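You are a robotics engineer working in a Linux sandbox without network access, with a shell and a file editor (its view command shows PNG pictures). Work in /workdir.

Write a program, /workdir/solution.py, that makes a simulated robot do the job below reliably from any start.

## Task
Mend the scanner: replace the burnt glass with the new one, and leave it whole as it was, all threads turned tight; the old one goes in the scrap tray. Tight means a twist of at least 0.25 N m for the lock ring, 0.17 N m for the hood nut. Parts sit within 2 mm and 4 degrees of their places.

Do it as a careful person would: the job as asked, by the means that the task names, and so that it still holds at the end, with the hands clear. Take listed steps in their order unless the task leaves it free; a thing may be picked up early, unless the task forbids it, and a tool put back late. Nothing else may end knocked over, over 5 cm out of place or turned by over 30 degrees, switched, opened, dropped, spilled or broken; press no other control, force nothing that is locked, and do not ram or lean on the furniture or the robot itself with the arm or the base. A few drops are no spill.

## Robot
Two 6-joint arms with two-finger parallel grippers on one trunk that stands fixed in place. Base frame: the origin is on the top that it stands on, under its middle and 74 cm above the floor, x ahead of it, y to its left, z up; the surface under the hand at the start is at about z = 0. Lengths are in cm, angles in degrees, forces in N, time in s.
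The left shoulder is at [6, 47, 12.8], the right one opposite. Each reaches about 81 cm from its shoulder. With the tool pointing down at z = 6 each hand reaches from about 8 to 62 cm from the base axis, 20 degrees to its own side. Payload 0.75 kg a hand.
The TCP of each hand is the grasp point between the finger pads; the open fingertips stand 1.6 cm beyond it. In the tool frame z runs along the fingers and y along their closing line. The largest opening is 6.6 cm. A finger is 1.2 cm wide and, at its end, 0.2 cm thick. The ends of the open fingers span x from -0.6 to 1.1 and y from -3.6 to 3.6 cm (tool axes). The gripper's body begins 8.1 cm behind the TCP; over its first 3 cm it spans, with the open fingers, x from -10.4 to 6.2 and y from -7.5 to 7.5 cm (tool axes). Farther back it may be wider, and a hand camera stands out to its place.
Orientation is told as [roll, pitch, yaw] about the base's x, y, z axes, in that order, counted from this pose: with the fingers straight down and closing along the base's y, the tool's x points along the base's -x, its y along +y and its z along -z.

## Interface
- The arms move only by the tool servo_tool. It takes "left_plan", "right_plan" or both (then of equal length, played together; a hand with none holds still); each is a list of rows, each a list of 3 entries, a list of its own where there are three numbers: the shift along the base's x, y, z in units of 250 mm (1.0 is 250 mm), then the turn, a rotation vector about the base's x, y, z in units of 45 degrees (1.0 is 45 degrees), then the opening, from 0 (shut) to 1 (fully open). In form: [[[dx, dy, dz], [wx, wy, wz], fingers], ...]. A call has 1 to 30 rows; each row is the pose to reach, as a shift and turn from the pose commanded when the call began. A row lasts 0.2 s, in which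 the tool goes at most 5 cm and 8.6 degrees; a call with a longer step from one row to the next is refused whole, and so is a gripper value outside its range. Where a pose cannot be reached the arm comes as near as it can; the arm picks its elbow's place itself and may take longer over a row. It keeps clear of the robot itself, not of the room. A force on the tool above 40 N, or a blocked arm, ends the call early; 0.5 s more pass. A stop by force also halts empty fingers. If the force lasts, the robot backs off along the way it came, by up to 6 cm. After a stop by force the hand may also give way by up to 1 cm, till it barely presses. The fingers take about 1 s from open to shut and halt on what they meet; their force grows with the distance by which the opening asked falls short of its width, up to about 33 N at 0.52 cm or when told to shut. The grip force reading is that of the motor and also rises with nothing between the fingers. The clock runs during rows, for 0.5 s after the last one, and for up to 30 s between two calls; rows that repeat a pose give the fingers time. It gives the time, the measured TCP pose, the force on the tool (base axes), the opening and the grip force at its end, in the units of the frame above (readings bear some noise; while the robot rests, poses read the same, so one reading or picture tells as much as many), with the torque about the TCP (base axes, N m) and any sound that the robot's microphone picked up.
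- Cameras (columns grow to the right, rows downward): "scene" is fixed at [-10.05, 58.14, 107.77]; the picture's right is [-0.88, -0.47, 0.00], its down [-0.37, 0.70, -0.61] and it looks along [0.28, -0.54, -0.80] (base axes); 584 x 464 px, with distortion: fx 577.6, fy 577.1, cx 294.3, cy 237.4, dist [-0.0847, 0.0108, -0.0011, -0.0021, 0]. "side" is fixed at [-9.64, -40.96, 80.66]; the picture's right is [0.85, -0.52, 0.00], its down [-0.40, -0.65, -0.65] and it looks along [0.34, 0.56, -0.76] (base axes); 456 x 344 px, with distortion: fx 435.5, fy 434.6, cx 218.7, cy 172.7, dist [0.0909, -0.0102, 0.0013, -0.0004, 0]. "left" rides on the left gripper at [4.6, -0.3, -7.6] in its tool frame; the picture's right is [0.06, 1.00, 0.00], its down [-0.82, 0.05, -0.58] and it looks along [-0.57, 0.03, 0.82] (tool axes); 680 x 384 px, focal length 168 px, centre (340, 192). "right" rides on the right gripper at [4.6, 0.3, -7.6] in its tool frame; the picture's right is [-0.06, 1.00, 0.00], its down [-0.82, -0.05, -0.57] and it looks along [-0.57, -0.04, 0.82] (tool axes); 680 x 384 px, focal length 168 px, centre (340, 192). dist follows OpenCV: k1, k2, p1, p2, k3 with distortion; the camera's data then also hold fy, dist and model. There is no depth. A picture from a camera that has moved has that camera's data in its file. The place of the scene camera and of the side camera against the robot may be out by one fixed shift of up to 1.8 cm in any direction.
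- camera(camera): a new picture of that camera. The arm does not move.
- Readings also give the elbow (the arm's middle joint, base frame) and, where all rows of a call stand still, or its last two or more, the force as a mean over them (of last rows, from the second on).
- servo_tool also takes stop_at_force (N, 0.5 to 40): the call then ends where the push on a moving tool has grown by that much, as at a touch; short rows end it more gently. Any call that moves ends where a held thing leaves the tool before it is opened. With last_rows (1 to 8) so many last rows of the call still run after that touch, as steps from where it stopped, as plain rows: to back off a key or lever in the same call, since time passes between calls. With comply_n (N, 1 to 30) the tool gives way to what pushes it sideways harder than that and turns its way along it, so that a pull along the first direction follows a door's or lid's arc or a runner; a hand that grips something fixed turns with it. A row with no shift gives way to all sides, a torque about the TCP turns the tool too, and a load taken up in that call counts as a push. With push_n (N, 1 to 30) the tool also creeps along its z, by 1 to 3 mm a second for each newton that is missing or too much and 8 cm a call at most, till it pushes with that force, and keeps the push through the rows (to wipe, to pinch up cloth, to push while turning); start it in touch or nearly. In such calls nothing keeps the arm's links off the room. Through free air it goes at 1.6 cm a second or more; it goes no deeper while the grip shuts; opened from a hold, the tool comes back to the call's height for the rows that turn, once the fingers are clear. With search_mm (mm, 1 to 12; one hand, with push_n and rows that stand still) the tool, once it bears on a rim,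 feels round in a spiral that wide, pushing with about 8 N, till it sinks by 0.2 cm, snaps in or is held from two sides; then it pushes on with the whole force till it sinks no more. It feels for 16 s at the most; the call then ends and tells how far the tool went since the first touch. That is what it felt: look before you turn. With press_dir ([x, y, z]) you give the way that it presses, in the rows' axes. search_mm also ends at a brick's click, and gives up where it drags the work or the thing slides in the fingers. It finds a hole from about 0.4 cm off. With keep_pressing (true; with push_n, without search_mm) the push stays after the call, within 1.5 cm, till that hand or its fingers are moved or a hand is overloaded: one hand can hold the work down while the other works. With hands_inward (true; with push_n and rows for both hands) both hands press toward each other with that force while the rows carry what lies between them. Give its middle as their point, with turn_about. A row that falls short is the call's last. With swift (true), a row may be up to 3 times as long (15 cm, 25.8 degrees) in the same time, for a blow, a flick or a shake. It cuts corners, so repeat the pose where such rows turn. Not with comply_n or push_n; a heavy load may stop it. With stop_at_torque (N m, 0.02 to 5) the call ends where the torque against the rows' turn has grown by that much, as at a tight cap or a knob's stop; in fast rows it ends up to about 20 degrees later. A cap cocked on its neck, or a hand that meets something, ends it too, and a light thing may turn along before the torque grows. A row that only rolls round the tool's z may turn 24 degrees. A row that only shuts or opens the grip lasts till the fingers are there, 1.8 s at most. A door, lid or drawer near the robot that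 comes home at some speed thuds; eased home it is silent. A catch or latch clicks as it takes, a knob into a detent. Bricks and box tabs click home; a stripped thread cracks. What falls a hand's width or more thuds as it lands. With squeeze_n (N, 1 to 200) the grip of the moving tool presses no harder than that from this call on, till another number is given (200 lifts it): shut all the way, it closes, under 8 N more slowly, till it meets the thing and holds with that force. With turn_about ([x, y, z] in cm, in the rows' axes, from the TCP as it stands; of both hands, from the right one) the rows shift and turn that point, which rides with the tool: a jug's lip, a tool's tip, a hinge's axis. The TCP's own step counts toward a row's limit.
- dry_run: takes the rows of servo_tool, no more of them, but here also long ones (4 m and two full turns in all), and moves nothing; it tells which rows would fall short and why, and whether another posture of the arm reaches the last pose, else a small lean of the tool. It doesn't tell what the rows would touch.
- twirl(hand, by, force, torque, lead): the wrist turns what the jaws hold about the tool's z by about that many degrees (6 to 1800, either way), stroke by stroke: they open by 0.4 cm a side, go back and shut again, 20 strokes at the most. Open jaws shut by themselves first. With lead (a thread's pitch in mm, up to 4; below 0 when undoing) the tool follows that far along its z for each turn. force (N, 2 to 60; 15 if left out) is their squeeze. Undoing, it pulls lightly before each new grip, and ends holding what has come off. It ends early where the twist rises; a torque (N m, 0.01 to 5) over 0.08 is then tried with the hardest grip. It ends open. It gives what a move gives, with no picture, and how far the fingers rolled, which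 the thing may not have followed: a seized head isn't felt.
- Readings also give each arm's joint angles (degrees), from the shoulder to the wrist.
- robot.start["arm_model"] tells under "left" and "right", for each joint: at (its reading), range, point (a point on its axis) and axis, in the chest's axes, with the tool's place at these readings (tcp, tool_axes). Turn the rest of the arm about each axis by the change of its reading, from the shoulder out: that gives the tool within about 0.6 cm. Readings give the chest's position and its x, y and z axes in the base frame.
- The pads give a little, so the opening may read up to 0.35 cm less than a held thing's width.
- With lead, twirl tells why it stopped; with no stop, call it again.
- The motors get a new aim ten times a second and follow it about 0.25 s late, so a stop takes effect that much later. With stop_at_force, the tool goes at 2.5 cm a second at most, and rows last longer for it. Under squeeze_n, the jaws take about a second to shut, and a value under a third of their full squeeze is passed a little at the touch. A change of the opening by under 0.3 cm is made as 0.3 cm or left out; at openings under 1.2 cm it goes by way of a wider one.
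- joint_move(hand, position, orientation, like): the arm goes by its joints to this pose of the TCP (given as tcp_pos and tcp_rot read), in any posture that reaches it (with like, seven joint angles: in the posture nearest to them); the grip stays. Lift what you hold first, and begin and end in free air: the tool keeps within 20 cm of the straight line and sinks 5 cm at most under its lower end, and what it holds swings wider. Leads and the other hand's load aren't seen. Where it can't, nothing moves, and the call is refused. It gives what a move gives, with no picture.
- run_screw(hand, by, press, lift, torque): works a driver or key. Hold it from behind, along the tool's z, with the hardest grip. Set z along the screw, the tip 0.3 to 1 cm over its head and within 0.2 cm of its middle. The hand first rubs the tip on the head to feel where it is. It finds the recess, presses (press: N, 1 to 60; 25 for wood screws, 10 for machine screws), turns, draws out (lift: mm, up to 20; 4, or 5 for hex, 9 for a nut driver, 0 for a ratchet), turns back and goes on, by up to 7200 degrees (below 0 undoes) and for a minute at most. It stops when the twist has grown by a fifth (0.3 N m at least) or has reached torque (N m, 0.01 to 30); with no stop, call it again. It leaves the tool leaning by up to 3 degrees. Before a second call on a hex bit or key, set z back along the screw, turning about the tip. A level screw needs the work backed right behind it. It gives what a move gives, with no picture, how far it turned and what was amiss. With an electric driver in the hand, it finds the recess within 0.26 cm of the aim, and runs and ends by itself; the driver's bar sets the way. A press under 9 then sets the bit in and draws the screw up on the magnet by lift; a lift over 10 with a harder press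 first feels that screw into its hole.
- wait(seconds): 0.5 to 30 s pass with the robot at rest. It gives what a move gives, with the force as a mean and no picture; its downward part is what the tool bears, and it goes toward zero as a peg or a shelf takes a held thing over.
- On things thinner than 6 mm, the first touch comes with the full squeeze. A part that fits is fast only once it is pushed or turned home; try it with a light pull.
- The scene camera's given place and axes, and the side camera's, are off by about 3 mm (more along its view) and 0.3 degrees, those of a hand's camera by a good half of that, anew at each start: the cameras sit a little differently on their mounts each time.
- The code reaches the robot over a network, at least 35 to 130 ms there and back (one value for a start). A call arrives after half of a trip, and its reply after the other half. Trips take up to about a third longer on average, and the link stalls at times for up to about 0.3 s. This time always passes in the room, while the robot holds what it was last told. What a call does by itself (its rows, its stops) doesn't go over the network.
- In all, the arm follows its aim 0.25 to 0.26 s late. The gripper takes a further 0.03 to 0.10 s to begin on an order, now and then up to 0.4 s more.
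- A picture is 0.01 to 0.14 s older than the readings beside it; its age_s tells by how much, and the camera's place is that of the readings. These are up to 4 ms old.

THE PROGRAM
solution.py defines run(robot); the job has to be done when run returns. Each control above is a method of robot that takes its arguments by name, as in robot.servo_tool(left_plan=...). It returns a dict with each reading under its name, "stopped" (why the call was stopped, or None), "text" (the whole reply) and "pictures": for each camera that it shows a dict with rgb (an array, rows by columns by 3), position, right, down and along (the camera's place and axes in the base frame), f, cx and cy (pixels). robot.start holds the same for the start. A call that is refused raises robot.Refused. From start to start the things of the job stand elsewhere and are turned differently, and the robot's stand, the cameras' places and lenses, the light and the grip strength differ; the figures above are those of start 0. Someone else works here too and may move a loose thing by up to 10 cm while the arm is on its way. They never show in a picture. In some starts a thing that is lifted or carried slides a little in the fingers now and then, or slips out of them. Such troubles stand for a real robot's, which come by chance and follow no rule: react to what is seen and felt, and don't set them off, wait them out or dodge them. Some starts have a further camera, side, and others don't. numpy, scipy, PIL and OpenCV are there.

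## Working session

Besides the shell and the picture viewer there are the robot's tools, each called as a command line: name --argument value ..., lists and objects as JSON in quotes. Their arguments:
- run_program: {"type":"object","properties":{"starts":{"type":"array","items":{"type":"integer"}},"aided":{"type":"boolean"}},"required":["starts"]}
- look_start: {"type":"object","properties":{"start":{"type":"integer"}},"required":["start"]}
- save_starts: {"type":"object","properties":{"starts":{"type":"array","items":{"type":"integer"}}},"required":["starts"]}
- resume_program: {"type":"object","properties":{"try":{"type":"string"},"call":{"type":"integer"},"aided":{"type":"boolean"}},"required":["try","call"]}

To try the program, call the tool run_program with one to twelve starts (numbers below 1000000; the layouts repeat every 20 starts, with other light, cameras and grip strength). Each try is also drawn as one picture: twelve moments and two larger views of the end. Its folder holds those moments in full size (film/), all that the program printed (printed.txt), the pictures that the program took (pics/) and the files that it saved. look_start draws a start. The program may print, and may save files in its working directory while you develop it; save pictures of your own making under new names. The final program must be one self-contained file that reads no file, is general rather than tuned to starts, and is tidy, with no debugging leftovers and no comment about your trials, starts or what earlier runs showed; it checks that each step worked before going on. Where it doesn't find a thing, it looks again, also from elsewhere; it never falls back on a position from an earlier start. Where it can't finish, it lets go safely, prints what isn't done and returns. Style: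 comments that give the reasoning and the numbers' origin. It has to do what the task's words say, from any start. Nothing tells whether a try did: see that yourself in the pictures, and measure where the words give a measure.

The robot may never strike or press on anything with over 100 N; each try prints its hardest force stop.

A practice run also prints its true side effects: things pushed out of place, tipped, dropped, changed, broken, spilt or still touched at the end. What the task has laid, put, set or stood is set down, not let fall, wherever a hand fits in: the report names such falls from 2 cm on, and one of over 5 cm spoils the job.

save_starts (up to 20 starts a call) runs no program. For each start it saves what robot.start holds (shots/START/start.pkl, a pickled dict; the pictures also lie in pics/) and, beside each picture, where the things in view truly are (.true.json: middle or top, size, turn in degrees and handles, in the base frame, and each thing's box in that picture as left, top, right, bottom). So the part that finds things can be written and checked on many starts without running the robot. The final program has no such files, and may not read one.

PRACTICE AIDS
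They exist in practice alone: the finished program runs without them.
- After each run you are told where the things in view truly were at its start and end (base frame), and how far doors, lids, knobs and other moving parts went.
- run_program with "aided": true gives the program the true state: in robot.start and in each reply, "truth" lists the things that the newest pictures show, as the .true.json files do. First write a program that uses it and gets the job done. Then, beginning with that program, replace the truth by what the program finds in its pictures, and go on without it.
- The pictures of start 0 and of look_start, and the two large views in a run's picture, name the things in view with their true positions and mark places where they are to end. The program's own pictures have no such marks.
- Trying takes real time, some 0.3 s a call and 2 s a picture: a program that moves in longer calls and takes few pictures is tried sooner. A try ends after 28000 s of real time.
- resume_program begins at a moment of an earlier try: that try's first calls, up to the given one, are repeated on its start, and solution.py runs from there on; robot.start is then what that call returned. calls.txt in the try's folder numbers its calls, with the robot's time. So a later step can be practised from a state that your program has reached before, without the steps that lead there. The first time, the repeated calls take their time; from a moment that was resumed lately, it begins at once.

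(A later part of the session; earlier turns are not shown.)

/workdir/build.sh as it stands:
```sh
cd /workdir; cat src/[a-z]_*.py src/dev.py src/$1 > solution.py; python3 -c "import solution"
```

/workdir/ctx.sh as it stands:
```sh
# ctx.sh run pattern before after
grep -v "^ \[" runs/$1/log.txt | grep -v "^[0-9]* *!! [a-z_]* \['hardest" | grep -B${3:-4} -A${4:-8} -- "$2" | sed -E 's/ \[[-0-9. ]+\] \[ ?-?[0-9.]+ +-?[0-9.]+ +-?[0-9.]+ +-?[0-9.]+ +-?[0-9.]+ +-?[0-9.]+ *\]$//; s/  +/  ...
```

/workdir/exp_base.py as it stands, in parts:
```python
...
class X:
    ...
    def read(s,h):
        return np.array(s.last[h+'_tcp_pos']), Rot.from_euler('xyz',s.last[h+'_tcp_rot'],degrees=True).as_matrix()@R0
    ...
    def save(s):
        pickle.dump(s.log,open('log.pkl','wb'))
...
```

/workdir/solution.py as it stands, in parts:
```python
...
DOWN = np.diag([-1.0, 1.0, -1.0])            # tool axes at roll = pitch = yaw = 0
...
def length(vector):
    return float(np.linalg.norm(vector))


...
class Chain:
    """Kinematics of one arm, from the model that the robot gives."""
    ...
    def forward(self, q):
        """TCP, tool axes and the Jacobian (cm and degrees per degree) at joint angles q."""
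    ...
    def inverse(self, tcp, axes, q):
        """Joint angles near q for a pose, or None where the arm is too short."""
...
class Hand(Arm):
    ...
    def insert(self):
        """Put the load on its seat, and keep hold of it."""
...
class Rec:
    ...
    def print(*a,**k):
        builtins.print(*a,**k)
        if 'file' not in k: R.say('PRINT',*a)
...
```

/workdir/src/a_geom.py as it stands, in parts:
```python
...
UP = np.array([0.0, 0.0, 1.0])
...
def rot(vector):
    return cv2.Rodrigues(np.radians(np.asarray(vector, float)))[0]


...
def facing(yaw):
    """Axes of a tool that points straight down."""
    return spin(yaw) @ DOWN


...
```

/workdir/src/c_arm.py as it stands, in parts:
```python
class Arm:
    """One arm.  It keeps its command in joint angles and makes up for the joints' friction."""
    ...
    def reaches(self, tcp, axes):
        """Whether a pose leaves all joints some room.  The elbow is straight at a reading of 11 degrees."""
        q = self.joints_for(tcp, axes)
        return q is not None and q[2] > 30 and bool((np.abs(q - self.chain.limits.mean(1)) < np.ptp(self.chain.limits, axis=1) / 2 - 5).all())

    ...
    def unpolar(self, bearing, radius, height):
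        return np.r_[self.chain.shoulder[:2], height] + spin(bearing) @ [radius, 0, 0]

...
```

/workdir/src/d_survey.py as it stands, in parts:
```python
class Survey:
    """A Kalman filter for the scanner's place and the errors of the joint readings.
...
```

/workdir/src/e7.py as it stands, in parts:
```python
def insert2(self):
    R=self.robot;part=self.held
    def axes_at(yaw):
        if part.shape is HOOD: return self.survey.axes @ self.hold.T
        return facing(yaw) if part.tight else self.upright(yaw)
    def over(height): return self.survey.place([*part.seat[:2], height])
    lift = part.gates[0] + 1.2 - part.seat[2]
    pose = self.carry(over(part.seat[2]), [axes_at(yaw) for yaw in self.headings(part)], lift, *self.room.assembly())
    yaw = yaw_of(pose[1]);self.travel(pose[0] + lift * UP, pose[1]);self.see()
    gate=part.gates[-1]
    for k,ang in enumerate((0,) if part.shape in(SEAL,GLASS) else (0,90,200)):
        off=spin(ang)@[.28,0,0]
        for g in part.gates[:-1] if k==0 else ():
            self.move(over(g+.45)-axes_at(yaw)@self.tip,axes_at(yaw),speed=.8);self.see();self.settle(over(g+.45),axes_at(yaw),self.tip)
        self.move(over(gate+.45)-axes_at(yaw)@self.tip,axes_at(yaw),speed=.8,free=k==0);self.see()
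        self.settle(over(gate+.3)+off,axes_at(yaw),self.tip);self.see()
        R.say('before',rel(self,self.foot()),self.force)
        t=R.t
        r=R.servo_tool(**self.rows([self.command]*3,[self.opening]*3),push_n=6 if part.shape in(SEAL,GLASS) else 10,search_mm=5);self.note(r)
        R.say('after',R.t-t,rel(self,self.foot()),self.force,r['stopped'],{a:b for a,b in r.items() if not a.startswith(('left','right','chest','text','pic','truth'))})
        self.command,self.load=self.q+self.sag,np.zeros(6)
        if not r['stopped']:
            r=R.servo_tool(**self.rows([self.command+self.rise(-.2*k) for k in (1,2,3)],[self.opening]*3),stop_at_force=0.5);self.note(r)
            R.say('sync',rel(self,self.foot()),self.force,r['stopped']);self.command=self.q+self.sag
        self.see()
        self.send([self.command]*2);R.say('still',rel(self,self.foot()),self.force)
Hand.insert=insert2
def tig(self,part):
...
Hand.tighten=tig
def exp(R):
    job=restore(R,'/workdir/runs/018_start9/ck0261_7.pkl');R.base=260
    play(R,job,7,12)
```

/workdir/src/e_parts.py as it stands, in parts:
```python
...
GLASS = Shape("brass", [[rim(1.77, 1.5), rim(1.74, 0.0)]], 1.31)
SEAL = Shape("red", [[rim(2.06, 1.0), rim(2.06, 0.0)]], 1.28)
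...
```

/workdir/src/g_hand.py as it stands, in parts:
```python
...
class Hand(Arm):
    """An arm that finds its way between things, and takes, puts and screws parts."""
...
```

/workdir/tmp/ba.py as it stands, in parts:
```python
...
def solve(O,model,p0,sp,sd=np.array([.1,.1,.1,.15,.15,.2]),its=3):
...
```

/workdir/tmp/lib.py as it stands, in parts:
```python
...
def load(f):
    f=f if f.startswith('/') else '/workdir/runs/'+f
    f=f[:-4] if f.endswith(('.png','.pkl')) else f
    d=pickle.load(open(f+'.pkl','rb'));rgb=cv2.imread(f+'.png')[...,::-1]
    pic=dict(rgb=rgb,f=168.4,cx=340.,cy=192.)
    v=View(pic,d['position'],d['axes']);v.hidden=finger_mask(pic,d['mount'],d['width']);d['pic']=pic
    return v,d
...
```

resume_program --try "018_start9" --call 260 --aided true

```text
start 9: the program ran to its end; ended at 885 s after 210 calls; force stops 0; side effects: none; picture: runs/020_start9/film.png
truly, at the start (base frame, cm): new glass middle [13.0, 32.7, 0.8], turned 48.0 degrees; air hood middle [14.5, 5.0, 9.4], turned -90.0 degrees; lock ring middle [14.5, 5.0, 8.3], turned -90.0 degrees; hood nut middle [14.5, 12.0, 8.0], turned -90.0 degrees; hood nut middle [14.5, -2.0, 8.0], turned -90.0 degrees; burnt glass middle [14.5, 5.0, 8.0], turned -90.0 degrees; scrap tray top [25.9, -21.2, 0.4], turned -92.0 degrees; leaflet middle [43.0, 20.2, 13.3], turned -87.0 degrees; scrap tray middle [25.9, -21.2, 1.3], turned -92.0 degrees
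truly, at the end (base frame, cm): new glass middle [14.4, 5.0, 8.1], turned 63.0 degrees; seal ring middle [15.0, 4.6, 9.0], turned 17.0 degrees; air hood middle [26.7, 4.4, 3.2], turned -77.0 degrees; lock ring middle [3.0, 17.1, 1.3], turned 176.0 degrees; hood nut middle [15.3, 21.0, 1.4], turned -9.0 degrees; hood nut middle [11.7, -13.3, 1.4], turned 27.0 degrees; burnt glass middle [26.1, -21.2, 1.2], turned -90.0 degrees; scrap tray top [26.0, -21.1, 0.4], turned -92.0 degrees; scrap tray middle [26.0, -21.1, 1.3], turned -92.0 degrees; leaflet middle [43.0, 20.2, 13.3], turned -87.0 degrees
the seal ring is not where it was; trying again
the seal ring is nowhere to be seen; trying again
the seal ring is nowhere to be seen; trying again
the seal ring is nowhere to be seen; trying again
the seal ring is nowhere to be seen
STOPPED gave up
```

```bash
cd /workdir; ./ctx.sh 020_start9 "=====" 0 100 220 | grep -v "travel\|behold\|see 0\|turn \|grip " | sed "s/{'stopped.*//" | head -150
```

```text
0 ===== 7 put on the new glass t=446.0 real=0
3 pick l new glass t=450.8 real=5
14 insert l t=464.5 real=23
17 see 3 tip [-0. 0.03 2.32] hold [2.05 0.03] mid [14.83 4.75 8.66] rel [ 0.07 -0.29 8.66] TRUE [14.7 4.7 8.6] tilt 2 yaw 64.0
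19 see 3 tip [0.18 0.03 2.11] hold [-0.24 0.02] mid [14.64 5.15 8.91] rel [-0.11 0.12 8.91] TRUE [14.6 5. 8.6] tilt 0 yaw 65.0
22 see 3 tip [0.01 0.02 2.27] hold [2.97 0.12] mid [15.13 4.9 8.69] rel [ 0.38 -0.15 8.69] TRUE [15. 4.8 8.6] tilt 2 yaw 65.0
22 before [ 0.4 -0.18 7.94] [ 1.5 -5. 0. ]
23 !! servo_tool ['the left tool went since the first touch: [-0.58, 0.19, -0.56]', 'stopped in row 3 (left hand): it sank and bears again, or is held from two sides']
23 after 11.3 [-0.16 -0.03 7.4 ] [ 0.3 -0.7 4.1] stopped in row 3 (left hand): it sank and bears again, or is held from two sides 
24 see 3 tip [-0.01 0.04 2.31] hold [ 0.7 -0. ] mid [14.6 5.05 8.08] rel [-0.14 0. 8.08] TRUE [14.4 5. 8.1] tilt 0 yaw 63.0
25 still [-0.12 -0.04 7.34] [ 0.5 -0.5 1.1]
28 see 4 l [14.54 5.15 11.24] [ -0.4 -0.8 -44.3] F [ 0.6 0. -1.7] T -0.03 w 5.16
28 ===== 8 put on the seal ring t=489.4 real=71
29 pick l seal ring t=489.4 real=72
32 settle off [-0.09 0.11 0.14]
37 insert l t=501.8 real=88
40 see 4 tip [ 0.04 -0. 1.74] hold [0.23 0.02] mid [14.69 4.88 10.46] rel [-0.06 -0.16 10.46] TRUE [14.5 4.8 10.5] tilt 1 yaw 15.0
42 see 4 tip [0.03 0.01 1.75] hold [ 0.47 -0.01] mid [14.86 5.07 9.63] rel [0.11 0.03 9.63] TRUE [14.7 5. 9.6] tilt 1 yaw 15.0
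44 see 3 tip [0.03 0.01 1.76] hold [0.31 0.02] mid [15.07 5.05 9.62] rel [ 0.32 -0. 9.62] TRUE [14.9 5. 9.6] tilt 0 yaw 14.0
44 before [0.32 0. 9.12] [ 1. -3.6 0.1]
45 !! servo_tool ['the left tool went since the first touch: [0.03, -0.26, -0.53]', 'stopped in row 3 (left hand): it sank and bears again, or is held from two sides']
45 after 9.0 [ 0.39 -0.44 8.13] [ 0.3 -1. 4.4] stopped in row 3 (left hand): it sank and bears again, or is held from two sides 
46 see 4 tip [-0.04 0.01 1.84] hold [-11.56 0.16] mid [15.3 4.5 8.55] rel [ 0.53 -0.55 8.55] TRUE [14.9 4.6 9. ] tilt 19 yaw 17.0
47 still [ 0.46 -0.51 8.07] [ 0.1 -1.7 1.9]
50 see 4 l [15.19 4.67 11.45] [ 0.1 -0.9 -43.7] F [-0.2 -0.3 -1.7] T 0.04 w 5.62
50 weak fit 0.24
50 PRINT the seal ring is not where it was; trying again
50 recover l t=522.2 real=127
51 recover r t=524.4 real=130
54 see 3 l [13.69 10.86 18.28] [ 0. -0.4 -77.7] F [ 0.9 -3. 1. ] T 0.04 w 5.62
54 spot seal ring 0.0 [15.25 4.5 0. ] 0 TRUE [15. 4.6 9. ] tilt 19 yaw 17.0
56 spot seal ring 0.0 [15.25 4.5 0. ] 0 TRUE [15. 4.6 9. ] tilt 19 yaw 17.0
57 spot seal ring 0.0 [15.25 4.5 0. ] 0 TRUE [15. 4.6 9. ] tilt 19 yaw 17.0
59 spot seal ring 0.0 [15.25 4.5 0. ] 0 TRUE [15. 4.6 9. ] tilt 19 yaw 17.0
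62 spot seal ring 0.0 [15.25 4.5 0. ] 0 TRUE [15. 4.6 9. ] tilt 19 yaw 17.0
65 spot seal ring 0.0 [15.25 4.5 0. ] 0 TRUE [15. 4.6 9. ] tilt 19 yaw 17.0
68 spot seal ring 0.0 [15.25 4.5 0. ] 0 TRUE [15. 4.6 9. ] tilt 19 yaw 17.0
71 spot seal ring 0.0 [15.25 4.5 0. ] 0 TRUE [15. 4.6 9. ] tilt 19 yaw 17.0
73 spot seal ring 0.0 [15.25 4.5 0. ] 0 TRUE [15. 4.6 9. ] tilt 19 yaw 17.0
75 spot seal ring 0.0 [15.25 4.5 0. ] 0 TRUE [15. 4.6 9. ] tilt 19 yaw 17.0
78 spot seal ring 0.0 [15.25 4.5 0. ] 0 TRUE [15. 4.6 9. ] tilt 19 yaw 17.0
81 spot seal ring 0.0 [15.25 4.5 0. ] 0 TRUE [15. 4.6 9. ] tilt 19 yaw 17.0
84 spot seal ring 0.0 [15.25 4.5 0. ] 0 TRUE [15. 4.6 9. ] tilt 19 yaw 17.0
87 spot seal ring 0.0 [15.25 4.5 0. ] 0 TRUE [15. 4.6 9. ] tilt 19 yaw 17.0
90 spot seal ring 0.0 [15.25 4.5 0. ] 0 TRUE [15. 4.6 9. ] tilt 19 yaw 17.0
90 PRINT the seal ring is nowhere to be seen; trying again
90 recover l t=608.2 real=226
90 recover r t=608.2 real=226
94 see 3 l [14.16 10.97 18.08] [ 0.3 0. -76.4] F [0.7 0.3 0.1] T 0.03 w 5.62
94 spot seal ring 0.0 [15.25 4.5 0. ] 0 TRUE [15. 4.6 9. ] tilt 19 yaw 17.0
96 spot seal ring 0.0 [15.25 4.5 0. ] 0 TRUE [15. 4.6 9. ] tilt 19 yaw 17.0
97 spot seal ring 0.0 [15.25 4.5 0. ] 0 TRUE [15. 4.6 9. ] tilt 19 yaw 17.0
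99 spot seal ring 0.0 [15.25 4.5 0. ] 0 TRUE [15. 4.6 9. ] tilt 19 yaw 17.0
102 spot seal ring 0.0 [15.25 4.5 0. ] 0 TRUE [15. 4.6 9. ] tilt 19 yaw 17.0
105 spot seal ring 0.0 [15.25 4.5 0. ] 0 TRUE [15. 4.6 9. ] tilt 19 yaw 17.0
```

```bash
cd /workdir; cat > tmp/calls2.py <<'E'
import pickle,numpy as np,sys
sys.path.insert(0,'/workdir')
from solution import *
np.set_printoptions(suppress=True,precision=2,linewidth=220,floatmode='fixed')
run,a,b=sys.argv[1],int(sys.argv[2]),int(sys.argv[3])
L=pickle.load(open(f'/workdir/runs/{run}/log.pkl','rb'))
st=pickle.load(open(f"/workdir/shots/{int(run.split('start')[1])%20}/start.pkl",'rb'))
pq=None
for i in range(a-1,b):
    n,k,r=L[i]
    if n!='servo_tool': print(i+1,n);continue
    s='left' if 'left_plan' in k else 'right'
    ch=Chain(st['arm_model'][s],np.array(st['chest position']),st['chest axes'])
    A=Rotation.from_euler('xyz',r[s+'_tcp_rot'],degrees=True).as_matrix()@DOWN
    q=ch.inverse(np.array(r[s+'_tcp_pos']),A,np.array(r[s+'_joint angles'])[Chain.REAL])
    J=ch.forward(q)[2];row=k[s+'_plan'][-1];dc=np.linalg.solve(J,np.r_[np.array(row[0])*25,np.array(row[1])*45])
    print(i+1,np.array(r[s+'_tcp_pos']),'dcmd',dc[:5],'dq',(q-pq)[:5] if pq is not None else '','F',np.array(r[s+'_wrist_force']));pq=q
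E
python3 tmp/calls2.py 018_start8 478 506; python3 tmp/calls2.py 018_start9 470 500 | head -0;  python3 tmp/calls2.py 018_start8 421 437; grep -h -o "'name': 'seal ring'[^}]*" -r /dev/null; python3 - <<'E'
import pickle
d=pickle.load(open('/workdir/runs/018_start8/p0279_sealring.pkl','rb'));print(d['truth'])
E
```

```text
478 [19.40 -1.62 16.84] dcmd [-11.78  47.00 -93.06  -2.54  46.88] dq  F [ 0.50 -5.60  0.00]
479 camera
480 [19.22 -1.31 16.48] dcmd [ 0.73 -1.63  2.74 -0.50 -1.98] dq [ 0.23 -1.38  2.98 -0.31 -2.23] F [ 1.00 -5.80 -0.50]
481 camera
482 [19.19 -1.29 16.76] dcmd [-0.01 -0.08 -0.89  0.24  0.45] dq [ 0.00 -0.30 -0.04  0.06  0.06] F [ 0.50 -3.70 -1.10]
483 [19.19 -1.24 16.36] dcmd [ 0.05  1.37  0.99 -0.28 -0.56] dq [ 0.14 -0.00  0.77 -0.39 -0.64] F [ 0.90 -2.00 -0.10]
484 [19.19 -1.27 16.27] dcmd [ 0.03  0.07  0.46  0.01 -0.53] dq [-0.00 -0.04  0.24  0.03 -0.34] F [ 0.40 -1.30  0.70]
485 [19.19 -1.29 16.07] dcmd [ 0.03  0.02  0.54  0.00 -0.56] dq [ 0.03 -0.01  0.41 -0.05 -0.48] F [ 0.70 -0.80  0.40]
486 [19.18 -1.27 15.76] dcmd [ 0.03 -0.01  0.59  0.00 -0.58] dq [-0.02  0.04  0.52  0.05 -0.48] F [ 0.40 -0.40 -0.30]
487 [19.11 -1.31 15.47] dcmd [ 0.02  0.03  0.52  0.00 -0.55] dq [ 0.09  0.08  0.42 -0.01 -0.49] F [ 0.40 -0.60  0.60]
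488 [19.10 -1.32 15.09] dcmd [-0.01  0.02  0.54 -0.01 -0.56] dq [-0.00 -0.05  0.81  0.03 -0.90] F [ 0.20 -0.90  1.20]
489 [19.09 -1.23 14.70] dcmd [-0.47  0.00  0.57  0.00 -0.57] dq [ 0.02 -0.01  0.75 -0.10 -0.57] F [-0.60 -1.90  0.30]
490 camera
491 [19.22 -1.21 14.55] dcmd [ 0.15 -0.31  0.44 -0.42 -0.44] dq [-0.04  0.01  0.28 -0.28 -0.35] F [ 0.60 -1.70 -0.30]
492 [19.06 -1.20 14.39] dcmd [ 0.04 -0.12  0.11  0.41 -0.20] dq [ 0.04 -0.07  0.40  0.35 -0.32] F [ 0.70 -2.40 -0.70]
493 [19.11 -1.16 14.64] dcmd [ 0.03  0.80 -1.77 -0.30  1.14] dq [-0.00  0.16 -0.75 -0.16  0.94] F [-1.30  3.90 -2.50]
494 [19.14 -1.24 14.66] dcmd [ 0.02 -0.10  0.18  0.21 -0.57] dq [-0.01  0.01 -0.04 -0.01 -0.20] F [-1.80  3.70 -1.50]
495 [19.14 -1.25 14.67] dcmd [ 0.00 -0.04  0.06  0.05 -0.07] dq [ 0.00  0.02 -0.05  0.00  0.03] F [-1.00  5.00 -2.50]
496 [19.16 -1.37 14.34] dcmd [-0.45  0.45  0.50  0.42 -0.19] dq [-0.19  0.45 -0.13  0.50 -0.18] F [-0.40  1.60 -0.90]
497 [19.20 -1.50 14.27] dcmd [-0.02 -0.01  0.59  0.00 -0.58] dq [-0.01  0.04  0.09  0.01 -0.48] F [-0.30 -1.50  3.80]
498 [19.22 -1.49 14.27] dcmd [-0.01 -1.37  0.85 -0.01 -0.68] dq [-0.04 -0.40  0.67  0.04 -0.77] F [ 1.90 -5.80  2.70]
499 camera
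500 [19.15 -1.30 13.91] dcmd [ 0.16  0.94 -0.53 -0.42 -0.38] dq [ 0.19 -0.27  1.13 -0.42 -0.72] F [-1.90  3.70 -3.00]
501 [19.16 -1.42 13.81] dcmd [ 0.00  0.07  1.15  0.01 -0.73] dq [-0.00  0.07  0.08  0.06 -0.43] F [-0.60 -0.40 -0.40]
502 [19.16 -1.43 13.60] dcmd [-0.00 -1.29  0.72 -0.00 -0.63] dq [-0.01 -0.04  0.47  0.04 -0.58] F [ 0.60 -3.30 -0.30]
503 [19.16 -1.41 13.44] dcmd [-0.01 -0.09  0.73  0.01 -0.64] dq [-0.01 -0.00  0.31 -0.00 -0.31] F [ 0.30 -4.10  1.20]
504 [19.15 -1.34 13.02] dcmd [-0.00 -0.06  0.68  0.01 -0.62] dq [-0.03  0.02  0.76  0.05 -0.70] F [ 1.10 -5.20 -0.30]
505 [19.15 -1.32 13.02] dcmd [-0.00  1.22  0.55  0.01 -0.57] dq [-0.00 -0.47  0.80 -0.02 -0.91] F [ 0.30 -2.90 10.20]
506 camera
421 [19.27 -1.65 12.25] dcmd [  8.01  49.57 -95.18   0.76  46.81] dq  F [ 0.80 -1.30  1.00]
422 camera
423 [19.18 -1.31 12.20] dcmd [ 0.17 -2.45  1.76 -0.26 -0.94] dq [ 0.13 -0.88  1.58 -0.32 -0.86] F [ 1.10 -4.60  0.50]
424 camera
425 [19.14 -1.29 12.31] dcmd [-0.02 -0.24  0.12  0.36 -0.05] dq [ 0.07 -0.33  0.35 -0.08 -0.32] F [ 1.50 -5.10 -0.20]
426 [19.00 -1.30 12.14] dcmd [-0.01  1.33  0.46  0.07 -0.56] dq [-0.02 -0.12  0.51  0.45 -0.56] F [ 0.60 -1.10 -0.20]
427 [18.97 -1.29 11.79] dcmd [-0.50  0.09  0.43 -0.01 -0.52] dq [-0.00  0.31  0.16  0.08 -0.16] F [-1.40  1.00  0.50]
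428 [19.07 -1.26 11.58] dcmd [-0.09  0.13  0.36 -0.00 -0.49] dq [-0.10  0.00  0.41 -0.05 -0.50] F [ 0.40 -1.40  0.50]
429 [19.17 -1.26 11.31] dcmd [-0.03  0.14  0.35 -0.00 -0.49] dq [-0.11  0.15  0.27  0.00 -0.43] F [-0.10 -1.10  0.40]
430 [19.14 -1.26 11.05] dcmd [ 0.47  0.12  0.39  0.01 -0.50] dq [ 0.06  0.02  0.47 -0.06 -0.58] F [ 0.20 -1.90  0.70]
431 camera
432 [19.09 -1.17 10.70] dcmd [ 0.15 -1.26  0.20 -0.01 -0.13] dq [ 0.01 -0.01  0.69  0.05 -0.60] F [ 1.10 -3.30 -0.20]
433 [19.12 -1.27 10.69] dcmd [-0.01  1.45  0.17 -0.02 -0.42] dq [-0.03  0.02 -0.01  0.06 -0.29] F [-0.10 -0.30  1.30]
434 [19.13 -1.26 10.40] dcmd [-0.45  0.12  0.39 -0.02 -0.51] dq [ 0.01  0.05  0.49 -0.06 -0.62] F [ 0.40 -0.90  1.30]
435 [19.06 -1.32 10.14] dcmd [ 0.00  0.12  0.38 -0.02 -0.50] dq [ 0.06  0.16  0.24  0.08 -0.45] F [-0.60 -1.10  0.10]
436 [19.01 -1.28 10.08] dcmd [-0.05  0.08  0.45 -0.02 -0.53] dq [ 0.04 -0.08  0.25  0.00 -0.17] F [-0.10 -1.80 10.60]
437 camera
[{'name': 'new glass', 'centre': [21.2, 16.2, 0.8], 'size': [3.6, 3.6, 1.5], 'yaw': 74.0, 'tilt': 0, 'foot_top_z': [0.0, 1.5]}, {'name': 'seal ring', 'centre': [27.7, 28.9, 3.9], 'size': [4.2, 4.2, 1.0], 'yaw': -46.0, 'tilt': 3, 'foot_top_z': [3.2, 4.5]}, {'name': 'air hood', 'centre': [4.8, 15.6, 3.2], 'size': [16.4, 6.5, 6.4], 'yaw': -61.0, 'tilt': 0, 'foot_top_z': [0.0, 6.4]}, {'name': 'lock ring', 'centre': [20.2, 24.0, 1.3], 'size': [5.4, 5.4, 2.5], 'yaw': 60.0, 'tilt': 0, 'foot_top_z': [0.0, 2.5]}, {'name': 'hood nut', 'centre': [14.6, 17.5, 1.4], 'size': [2.4, 2.4, 2.8], 'yaw': 129.0, 'tilt': 0, 'foot_top_z': [0.0, 2.8]}, {'name': 'hood nut', 'centre': [19.2, -16.0, 1.4], 'size': [2.4, 2.4, 2.8], 'yaw': -23.0, 'tilt': 0, 'foot_top_z': [0.0, 2.8]}, {'name': 'burnt glass', 'centre': [19.5, 0.1, 8.1], 'size': [3.6, 3.6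, 1.5], 'yaw': -90.0, 'tilt': 0, 'foot_top_z': [7.3, 8.8]}, {'name': 'scrap tray', 'top': [19.9, -31.1, 0.4], 'size': [12.4, 9.4], 'yaw': -78.0}, {'name': 'leaflet', 'centre': [45.0, 1.1, 13.3], 'size': [42.0, 19.3, 26.5], 'yaw': -81.0, 'tilt': 0, 'foot_top_z': [0.0, 26.5]}, {'name': 'scrap tray', 'centre': [19.9, -31.1, 1.3], 'size': [13.0, 10.0, 2.6], 'yaw': -78.0, 'tilt': 0, 'foot_top_z': [0.0, 2.6]}]Exception ignored on flushing sys.stdout:
BrokenPipeError: [Errno 32] Broken pipe
```

```bash
cd /workdir; cat > tmp/noise.py <<'E'
import pickle,numpy as np,sys,glob
sys.path.insert(0,'/workdir')
from solution import *
np.set_printoptions(suppress=True,precision=3,linewidth=220,floatmode='fixed')
D=[]
for run in glob.glob('/workdir/runs/018_*'):
    L=pickle.load(open(run+'/log.pkl','rb'))
    st=pickle.load(open(f"/workdir/shots/{int(run.split('start')[1])%20}/start.pkl",'rb'));pq={}
    for n,k,r in L:
        if n!='servo_tool': continue
        s='left' if 'left_plan' in k else 'right'
        ch=Chain(st['arm_model'][s],np.array(st['chest position']),st['chest axes'])
        A=Rotation.from_euler('xyz',r[s+'_tcp_rot'],degrees=True).as_matrix()@DOWN
        q=ch.inverse(np.array(r[s+'_tcp_pos']),A,np.array(r[s+'_joint angles'])[Chain.REAL])
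        J=ch.forward(q)[2];row=k[s+'_plan'][-1];x=np.r_[np.array(row[0])*25,np.array(row[1])*45];dc=np.linalg.solve(J,x)
        if s in pq and not r['stopped'] and np.abs(x[3:]).max()<3: D.append((length(x[:3]),len(k[s+'_plan']),*dc,*(q-pq[s]),*x,abs(r[s+'_wrist_force'][2]),*(J@(q-pq[s]))))
        pq[s]=q
D=np.array(D);np.save('/workdir/tmp/noise.npy',D)
for a,b in((0,.01),(.01,.05),(.05,.1),(.1,.15),(.15,.2),(.2,.3),(.3,.4),(.4,.6),(.6,1),(1,3)):
    m=(D[:,0]>=a)&(D[:,0]<b)&(D[:,20]<5);e=D[m,8:14]-D[m,2:8]
    print(a,b,m.sum(),1.48*np.median(np.abs(e),0),'cart',1.48*np.median(np.abs(D[m,21:27]-D[m,14:20]),0))
E
python3 tmp/noise.py
```

```text
0 0.01 28 [0.029 0.032 0.084 0.026 0.071 0.031] cart [0.015 0.015 0.034 0.057 0.048 0.002]
0.01 0.05 109 [0.061 0.062 0.098 0.142 0.165 0.625] cart [0.049 0.049 0.025 0.172 0.139 0.595]
0.05 0.1 302 [0.062 0.075 0.109 0.173 0.234 0.638] cart [0.074 0.080 0.045 0.216 0.177 0.593]
0.1 0.15 297 [0.058 0.093 0.139 0.171 0.238 0.618] cart [0.069 0.072 0.055 0.203 0.174 0.573]
0.15 0.2 251 [0.060 0.110 0.170 0.228 0.301 0.615] cart [0.085 0.082 0.072 0.278 0.216 0.546]
0.2 0.3 281 [0.090 0.152 0.210 0.143 0.221 0.470] cart [0.077 0.078 0.098 0.201 0.149 0.440]
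0.3 0.4 350 [0.064 0.171 0.222 0.082 0.175 0.188] cart [0.058 0.067 0.108 0.157 0.103 0.169]
0.4 0.6 280 [0.280 0.690 0.448 0.161 0.224 0.504] cart [0.214 0.252 0.505 0.573 0.272 0.418]
0.6 1 326 [0.242 1.043 0.671 0.158 0.361 0.506] cart [0.164 0.250 0.973 1.193 0.425 0.443]
1 3 829 [0.260 1.145 0.767 0.187 0.416 0.433] cart [0.197 0.253 1.167 1.146 0.395 0.372]
```

```bash
cd /workdir; python3 - <<'E'
s=open('src/e7.py').read()
s=s.replace("Hand.insert=insert2","old=Hand.insert\nHand.insert=lambda s:old(s) if s.held.shape in(SEAL,GLASS) else insert2(s)").replace("(0,90,200)","(0,90,200,300)").replace("search_mm=5","search_mm=4")
s=s.replace("def exp(R):","Job.TRIES=1\ndef exp(R):").replace("7,12)","7,13)")
open('src/e7.py','w').write(s)
E
./build.sh e7.py
```

```text
(no output)
```

resume_program --try "018_start9" --call 260 --aided true

```text
start 9: the program ran to its end; ended at 636 s after 128 calls; force stops 0; side effects: ln lock is still touched; picture: runs/021_start9/film.png
truly, at the start (base frame, cm): new glass middle [13.0, 32.7, 0.8], turned 48.0 degrees; air hood middle [14.5, 5.0, 9.4], turned -90.0 degrees; lock ring middle [14.5, 5.0, 8.3], turned -90.0 degrees; hood nut middle [14.5, 12.0, 8.0], turned -90.0 degrees; hood nut middle [14.5, -2.0, 8.0], turned -90.0 degrees; burnt glass middle [14.5, 5.0, 8.0], turned -90.0 degrees; scrap tray top [25.9, -21.2, 0.4], turned -92.0 degrees; leaflet middle [43.0, 20.2, 13.3], turned -87.0 degrees; scrap tray middle [25.9, -21.2, 1.3], turned -92.0 degrees
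truly, at the end (base frame, cm): new glass middle [14.5, 5.1, 8.0], turned 66.0 degrees; seal ring middle [14.6, 5.1, 8.8], turned 64.0 degrees; air hood middle [26.7, 4.4, 3.2], turned -77.0 degrees; lock ring middle [14.5, 5.0, 8.6], turned -29.0 degrees; hood nut middle [15.3, 21.0, 1.4], turned -9.0 degrees; hood nut middle [11.7, -13.3, 1.4], turned 27.0 degrees; burnt glass middle [26.1, -21.2, 1.2], turned -90.0 degrees; scrap tray top [26.0, -21.1, 0.4], turned -92.0 degrees; scrap tray middle [26.0, -21.1, 1.3], turned -92.0 degrees; leaflet middle [43.0, 20.2, 13.3], turned -87.0 degrees
row 1 steps farther than a row can; nothing moved
STOPPED row 1 steps farther than a row can; nothing moved
```

```bash
cd /workdir; ./ctx.sh 021_start9 "=====" 0 200 200 | grep -v "travel\|behold\|see 0\|turn \|grip \|still\|settle off" | sed "s/{'stopped.*//; s/stopped in row . (.* hand): //; s/hold.*rel/rel/" | awk '/===== 9/{f=1} f' | head -150
```

```text
59 ===== 9 put on the lock ring t=514.3 real=96
61 pick l lock ring t=514.3 real=96
75 insert l t=530.9 real=114
78 see 4 tip [0.17 0.01 2.63] rel [-0.16 -0.34 11.39] TRUE [14.5 4.6 11.4] tilt 1 yaw 176.0
80 see 4 tip [0.15 0.01 2.64] rel [ 0.01 -0.04 10.88] TRUE [14.6 4.9 10.9] tilt 1 yaw 177.0
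82 see 4 tip [ 0.16 -0. 2.63] rel [0.18 0.04 9.64] TRUE [14.8 5. 9.6] tilt 1 yaw 177.0
86 see 4 tip [0.14 0.01 2.66] rel [ 0.32 -0.03 9.14] TRUE [14.9 5. 9.1] tilt 1 yaw 177.0
86 before [ 0.33 -0.03 7.89] [-0.3 -1.4 0.5]
87 !! servo_tool ['the left tool went since the first touch: [-0.47, 0.1, -0.5]', 'it sank and bears again, or is held from two sides']
87 after 11.7 [-0.11 0.05 7.36] [-0.3 -1. 2.1] it sank and bears again, or is held from two sides 
88 see 4 tip [0.11 0. 2.6 ] rel [-0.1 0.01 8.65] TRUE [14.5 5. 8.6] tilt 0 yaw 175.0
91 see 4 tip [0.07 0.01 2.6 ] rel [-0.1 0.13 8.87] TRUE [14.5 5.1 8.9] tilt 1 yaw 174.0
97 see 4 tip [0.07 0. 2.6 ] rel [-0.07 0.19 9.27] TRUE [14.5 5.2 9.2] tilt 1 yaw 174.0
97 before [-0.07 0.18 8.02] [ 0.5 -4. 0.1]
98 !! servo_tool ['the left tool went since the first touch: [0.02, -0.01, -0.24]']
98 after 18.2 [-0.05 -0.18 7.21] [ 8.1 -10.5 4.9] None 
99 !! servo_tool ["the force on the tool changed by as much as was asked; the commanded pose now lies on the row's line, as far along as the tool got"]
99 sync [-0.02 -0.14 7.21] [-2.1 -0.3 2.1] the force on the tool changed by as much as was asked; the commanded pose now lies on the row's line, as far along as the tool 
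100 see 4 tip [0.19 0.01 2.41] rel [-0.09 0. 8.64] TRUE [14.5 5. 8.6] tilt 0 yaw 171.0
103 see 4 tip [0.1 0. 2.41] rel [-0.1 0.03 8.65] TRUE [14.5 5. 8.6] tilt 0 yaw 170.0
109 see 4 tip [0.09 0. 2.46] rel [-0.1 0.02 8.66] TRUE [14.5 5. 8.6] tilt 0 yaw 170.0
109 before [-0.09 0.01 7.41] [ 3. -6.8 -23.8]
110 !! servo_tool ['the left tool went since the first touch: [0.02, -0.01, -0.39]']
110 after 18.1 [-0.09 0.01 7.03] [-3.9 -3.4 8.3] None 
111 !! servo_tool ["the force on the tool changed by as much as was asked; the commanded pose now lies on the row's line, as far along as the tool got"]
111 sync [-0.08 -0.01 7.03] [ 0. -2.3 1.7] the force on the tool changed by as much as was asked; the commanded pose now lies on the row's line, as far along as the tool 
112 see 4 tip [ 0.13 -0. 2.1 ] rel [-0.09 0.01 8.64] TRUE [14.5 5. 8.6] tilt 0 yaw 166.0
115 see 4 tip [0.11 0. 2.08] rel [-0.1 0.03 8.66] TRUE [14.5 5. 8.6] tilt 0 yaw 168.0
121 see 4 tip [ 0.07 -0. 2.31] rel [-0.1 0.03 8.66] TRUE [14.5 5. 8.6] tilt 0 yaw 168.0
121 before [-0.08 0.03 7.41] [ -3.1 1.4 -25.8]
122 !! servo_tool ['the left tool went since the first touch: [-0.01, 0.04, -0.31]']
122 after 17.9 [-0.05 -0.08 7.09] [-7.1 4.8 10.9] None 
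123 !! servo_tool ["the force on the tool changed by as much as was asked; the commanded pose now lies on the row's line, as far along as the tool got"]
123 sync [-0.05 -0.11 7.11] [-0.1 0.1 2.7] the force on the tool changed by as much as was asked; the commanded pose now lies on the row's line, as far along as the tool 
124 see 4 tip [ 0.16 -0.01 2.03] rel [-0.1 0.01 8.63] TRUE [14.5 5. 8.6] tilt 0 yaw 163.0
125 start_thread l t=633.0 real=289
126 PRINT row 1 steps farther than a row can; nothing moved
126 recover l t=636.1 real=295
126 PRINT STOPPED row 1 steps farther than a row can; nothing moved
126 STOPPED row 1 steps farther than a row can; nothing moved
```

```bash
cd /workdir; cat > tmp/lean.py <<'E'
from lib import *
st=pickle.load(open('../shots/9/start.pkl','rb'))
class R: start=st
a=Arm(R,'left',Survey());print(a.chain.limits.T,a.chain.at)
for lean in (55,45,-35,-45):
    print('lean',lean)
    for r in (16,20,24,28,32,36,40,46,52,58):
        p=a.unpolar(-45,r,1.8)
        print(r,''.join('#' if a.reaches(p,facing(-45+y)@rot([0,lean,0])) and a.reaches(p+4*UP,facing(-45+y)@rot([0,lean,0])) else '.' for y in range(-180,181,10)))
print((facing(0)@rot([0,50,0])))
E
cd tmp; python3 lean.py; python3 - <<'E'
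import cv2,numpy as np,glob
ims=[]
for f in ['018_start8/p0316_see','018_start8/p0295_see','018_start9/'+sorted(__import__('os').path.basename(g) for g in glob.glob('/workdir/runs/018_start9/p026*_see.png'))[-1][:-4],'018_start8/p0311_see','018_start8/p0343_see','018_start8/p0416_see']:
    im=cv2.imread(f'/workdir/runs/{f}.png')[90:250,260:420];ims.append(cv2.resize((255*np.clip(im/255*1.7,0,1)**.8).astype(np.uint8),None,fx=2.6,fy=2.6,interpolation=cv2.INTER_CUBIC))
cv2.imwrite('m.png',np.vstack([np.hstack(ims[:3]),np.hstack(ims[3:])]))
E
```

```text
[[-175. -104.    2. -175. -105. -175.]
 [ 175.   70.  178.  175.  126.  175.]] [12.92 -0.84 82.18 -0.04 99.91 12.79]
lean 55
16 ....#############################....
20 ...###############################...
24 ..#################################..
28 .###################################.
32 .###################################.
36 ..#################################..
40 ..##############.....##############..
46 ..############.........############..
52 ..#########...............#########..
58 ..#######...................#######..
lean 45
16 ....#############################....
20 ...###############################...
24 .###################################.
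28 .###################################.
32 ..#################################..
36 ..#################################..
40 ..#################################..
46 ..#############.......#############..
52 ..##########.............##########..
58 .########...................########.
lean -35
16 ...#############.....#############...
20 ...###############################...
24 ...###############################...
28 ..#################################..
32 ..#################################..
36 ..#################################..
40 ..#################################..
46 ..#################################..
52 ......#########################......
58 ..........#################..........
lean -45
16 ....###########.......###########....
20 ...#############.....#############...
24 ...###############################...
28 ...###############################...
32 ..#################################..
36 ..#################################..
40 ..#################################..
46 ....#############################....
52 .......#######################.......
58 ..........#################..........
[[-0.64  0.   -0.77]
 [ 0.    1.    0.  ]
 [ 0.77  0.   -0.64]]
```

View /workdir/tmp/m.png

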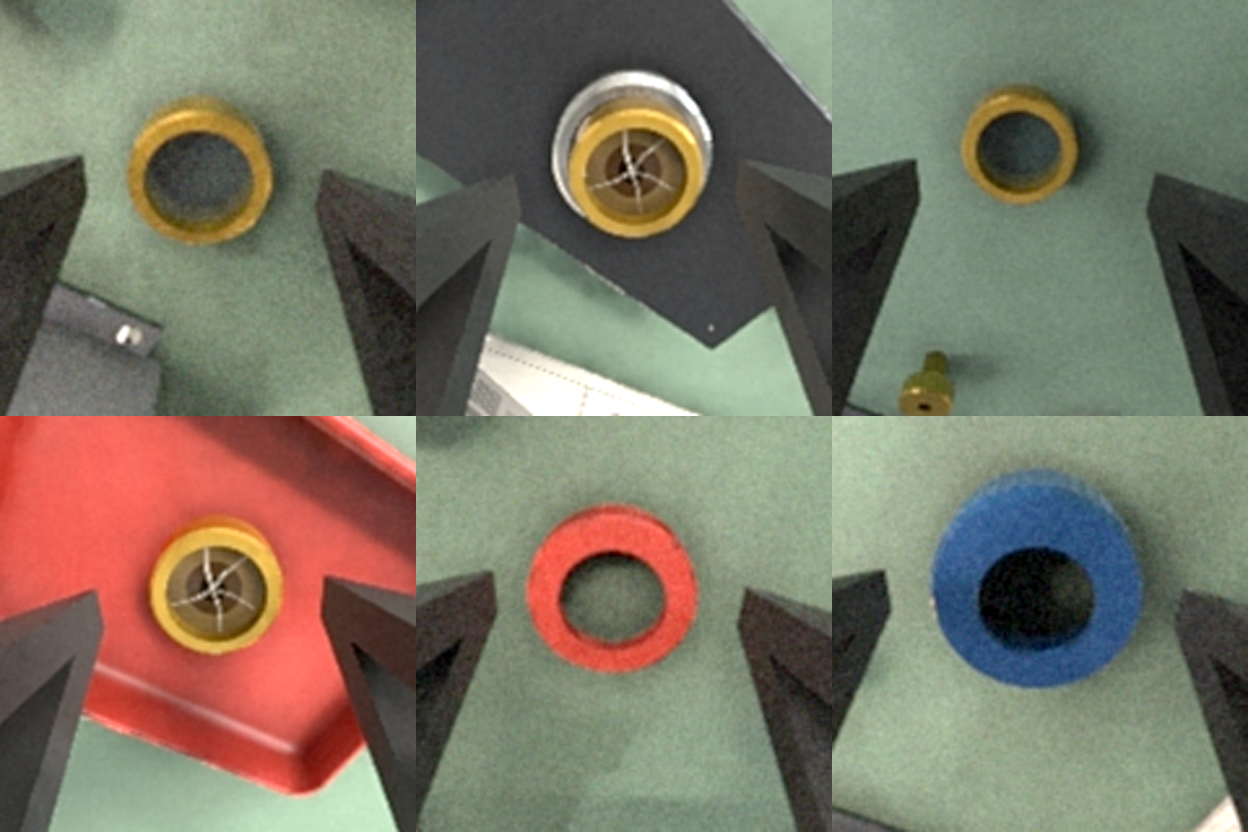

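```bash
cd /workdir; grep -h "!! dry_run" runs/018_*/log.txt | sed -E 's/^[0-9]+ +//' | cut -c1-700 | awk 'length>60' | sort | uniq -c | sort -rn | awk 'NR%12==1' | head -14; grep -h "!! dry_run" runs/018_*/log.txt | grep -o "([^)]*): [a-z][^;']*" | sed -E 's/[0-9.]+/N/g' | sort | uniq -c | sort -rn | head; python3 - <<'E'
import pickle
L=pickle.load(open('/workdir/runs/018_start5/log.pkl','rb'))
print([r for n,k,r in L if n=='dry_run'][-1])
print([r for n,k,r in L if n=='dry_run'][0])
E
```

```text
      6 !! dry_run left hand would fall short: row 4, 5, 6, 7, 8, 9 (row 4: the arm would meet the robot's body; short by 2.6 cm and 22.0 degrees; another posture of the arm reaches the last pose)
      1 !! dry_run left hand would fall short: row 5, 6, 7, 8, 9 (row 5: the arm would meet the robot's body; short by 1.9 cm and 17.0 degrees; another posture of the arm reaches the last pose)
{'stopped': None, 'every row is in reach': ''}
{'stopped': None, 'every row is in reach': ''}
```

```bash
cd /workdir; grep -h "!! dry_run" runs/*/log.txt | sed -E 's/^[0-9]+ +//' | cut -c1-300 | sort | uniq -c | sort -rn | head -30; ./ctx.sh 018_start5 "cannot bring" 14 3 260
```

```text
      8 !! dry_run left hand would fall short: row 2, 3 (row 2: joint 6 at its end (1 is at the shoulder); short by 3.6 cm and 98.0 degrees; another posture of the arm reaches the last pose)
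      6 !! dry_run left hand would fall short: row 4, 5, 6, 7, 8, 9 (row 4: the arm would meet the robot's body; short by 2.6 cm and 22.0 degrees; another posture of the arm reaches the last pose)
      4 !! dry_run left hand would fall short: row 4, 5, 6, 7, 8, 9 (row 4: the arm would meet the robot's body; short by 2.5 cm and 22.0 degrees; another posture of the arm reaches the last pose)
      2 !! dry_run left hand would fall short: row 5, 6, 7, 8, 9 (row 5: the arm would meet the robot's body; short by 1.7 cm and 14.0 degrees; another posture of the arm reaches the last pose)
      2 !! dry_run left hand would fall short: row 5, 6, 7, 8, 9 (row 5: the arm would meet the robot's body; short by 1.6 cm and 13.0 degrees; another posture of the arm reaches the last pose)
      2 !! dry_run left hand would fall short: row 5, 6, 7, 8, 9 (row 5: the arm would meet the robot's body; short by 1.5 cm and 12.0 degrees; another posture of the arm reaches the last pose)
      2 !! dry_run left hand would fall short: row 5, 6, 7, 8, 9 (row 5: the arm would meet the robot's body; short by 1.5 cm and 11.0 degrees; another posture of the arm reaches the last pose)
      2 !! dry_run left hand would fall short: row 4, 5, 6, 7, 8, 9 (row 4: the arm would meet the robot's body; short by 2.5 cm and 21.0 degrees; another posture of the arm reaches the last pose)
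      2 !! dry_run left hand would fall short: row 4, 5, 6, 7, 8, 9 (row 4: the arm would meet the robot's body; short by 1.9 cm and 18.0 degrees; another posture of the arm reaches the last pose)
      2 !! dry_run left hand would fall short: row 4, 5, 6, 7, 8, 9 (row 4: the arm would meet the robot's body; short by 1.1 cm and 12.0 degrees; another posture of the arm reaches the last pose)
      2 !! dry_run left hand would fall short: row 2, 3 (row 2: joint 6 at its end (1 is at the shoulder); short by 3.7 cm and 98.0 degrees; another posture of the arm reaches the last pose)
      1 !! dry_run right hand would fall short: row 8, 9 (row 8: the arm would meet the other arm; short by 6.2 cm and 4.0 degrees; no clear posture reaches the last pose from here; it does with the tool turned by [15.0, 1.0, 0.0] degrees about the base axes)
      1 !! dry_run right hand would fall short: row 8, 9 (row 8: the arm would meet the other arm; short by 4.1 cm and 2.0 degrees; no clear posture reaches the last pose from here; it does with the tool turned by [15.0, 0.0, 0.0] degrees about the base axes)
      1 !! dry_run right hand would fall short: row 2, 3 (row 2: joint 6 at its end (1 is at the shoulder); short by 0.6 cm and 18.0 degrees; another posture of the arm reaches the last pose)
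      1 !! dry_run right hand would fall short: row 1, 2 (row 1: joint 6 at its end (1 is at the shoulder); short by 13.0 cm and 72.0 degrees; another posture of the arm reaches the last pose)
      1 !! dry_run right hand would fall short: row 1, 2 (row 1: joint 6 at its end (1 is at the shoulder); short by 12.2 cm and 71.0 degrees; another posture of the arm reaches the last pose)
      1 !! dry_run right hand would fall short: row 1, 2 (row 1: joint 6 at its end (1 is at the shoulder); short by 11.3 cm and 72.0 degrees; another posture of the arm reaches the last pose)
      1 !! dry_run left hand would fall short: row 6, 7, 8, 9 (row 6: the arm would meet the robot's body; short by 0.8 cm and 8.0 degrees; another posture of the arm reaches the last pose)
      1 !! dry_run left hand would fall short: row 5, 6, 7, 8, 9 (row 5: the arm would meet the robot's body; short by 1.9 cm and 17.0 degrees; another posture of the arm reaches the last pose)
      1 !! dry_run left hand would fall short: row 5, 6, 7, 8, 9 (row 5: the arm would meet the robot's body; short by 1.9 cm and 16.0 degrees; another posture of the arm reaches the last pose)
      1 !! dry_run left hand would fall short: row 5, 6, 7, 8, 9 (row 5: the arm would meet the robot's body; short by 1.9 cm and 15.0 degrees; another posture of the arm reaches the last pose)
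      1 !! dry_run left hand would fall short: row 5, 6, 7, 8, 9 (row 5: the arm would meet the robot's body; short by 1.8 cm and 15.0 degrees; another posture of the arm reaches the last pose)
      1 !! dry_run left hand would fall short: row 4, 5, 6, 7, 8, 9 (row 4: the arm would meet the robot's body; short by 1.4 cm and 15.0 degrees; another posture of the arm reaches the last pose)
      1 !! dry_run left hand would fall short: row 4, 5, 6, 7, 8, 9 (row 4: the arm would meet the robot's body; short by 1.3 cm and 14.0 degrees; another posture of the arm reaches the last pose)
      1 !! dry_run left hand would fall short: row 2, 3, 4, 5, 6, 7, 8 (row 2: the arm would meet the robot's body; short by 2.8 cm and 20.0 degrees; another posture of the arm reaches the last pose)
      1 !! dry_run left hand would fall short: row 2, 3 (row 2: joint 6 at its end (1 is at the shoulder); short by 3.2 cm and 82.0 degrees; another posture of the arm reaches the last pose)
414 ===== 10 put on the hood t=698.0 real=736
416 pick l hood t=698.0 real=736
420 travel l [ 1.49 13.95 12.48] [ 0.1 0.8 90.5] F [-0.4 -0.3 0.7] T -0.04 w 6.0
421 see 0 l [ 1.49 13.95 12.48] [ 0.1 0.8 90.5] F [-0.4 -0.3 0.7] T -0.04 w 6.0
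421 behold [ 1.53 14.18 -0.11] 0.2 133.9 rel [-12.45 14.39 -0.11] TRUE [ 2.2 14.6 3.2] tilt 0 yaw 43.0
423 see 0 l [ 1.55 14.28 8.7 ] [ 0. 0.4 89.4] F [-0.6 0.4 1.1] T 0.06 w 6.0
423 behold [ 1.53 14.19 -0.08] 0.4 134.1 rel [-12.46 14.39 -0.08] TRUE [ 2.2 14.6 3.2] tilt 0 yaw 43.0
425 grip 0.0 l [ 1.45 14.21 6.69] [ 0.2 0.5 89.7] F [-1. -1.3 0.2] T 0.0 w 3.99
427 see 0 tip [-0.02 -0.02 6.72] hold [1.12 0.12] mid [ 1.37 14.43 5.48] rel [-12.62 14.64 5.48] TRUE [ 2. 14.8 5.5] tilt 0 yaw 44.0
427 insert l t=722.6 real=758
428 !! dry_run left hand would fall short: row 4, 5, 6, 7, 8, 9 (row 4: the arm would meet the robot's body; short by 2.6 cm and 22.0 degrees; another posture of the arm reaches the last pose)
429 !! dry_run left hand would fall short: row 4, 5, 6, 7, 8, 9 (row 4: the arm would meet the robot's body; short by 2.6 cm and 22.0 degrees; another posture of the arm reaches the last pose)
430 !! dry_run left hand would fall short: row 4, 5, 6, 7, 8, 9 (row 4: the arm would meet the robot's body; short by 2.6 cm and 22.0 degrees; another posture of the arm reaches the last pose)
431 !! dry_run left hand would fall short: row 4, 5, 6, 7, 8, 9 (row 4: the arm would meet the robot's body; short by 2.6 cm and 22.0 degrees; another posture of the arm reaches the last pose)
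431 PRINT the left hand cannot bring the hood to its seat; trying again
433 TRUTH [('new glass', [14.5, 0.0, 8.0], 0), ('seal ring', [14.6, -0.1, 8.8], 0), ('air hood', [2.0, 14.8, 5.6], 0), ('lock ring', [14.5, 0.0, 8.3], 0), ('hood nut', [20.4, 15.8, 1.4], 0), ('hood nut', [13.7, -15.8, 1.4], 0), ('burnt glass', [34.9, -25.2, 1.
433 recover l t=722.6 real=767
434 see 0 tip [-0.01 -0.02 6.74] hold [1.02 0.08] mid [ 1.37 14.43 5.46] rel [-12.62 14.64 5.46] TRUE [ 2. 14.8 5.6] tilt 0 yaw 44.0
```

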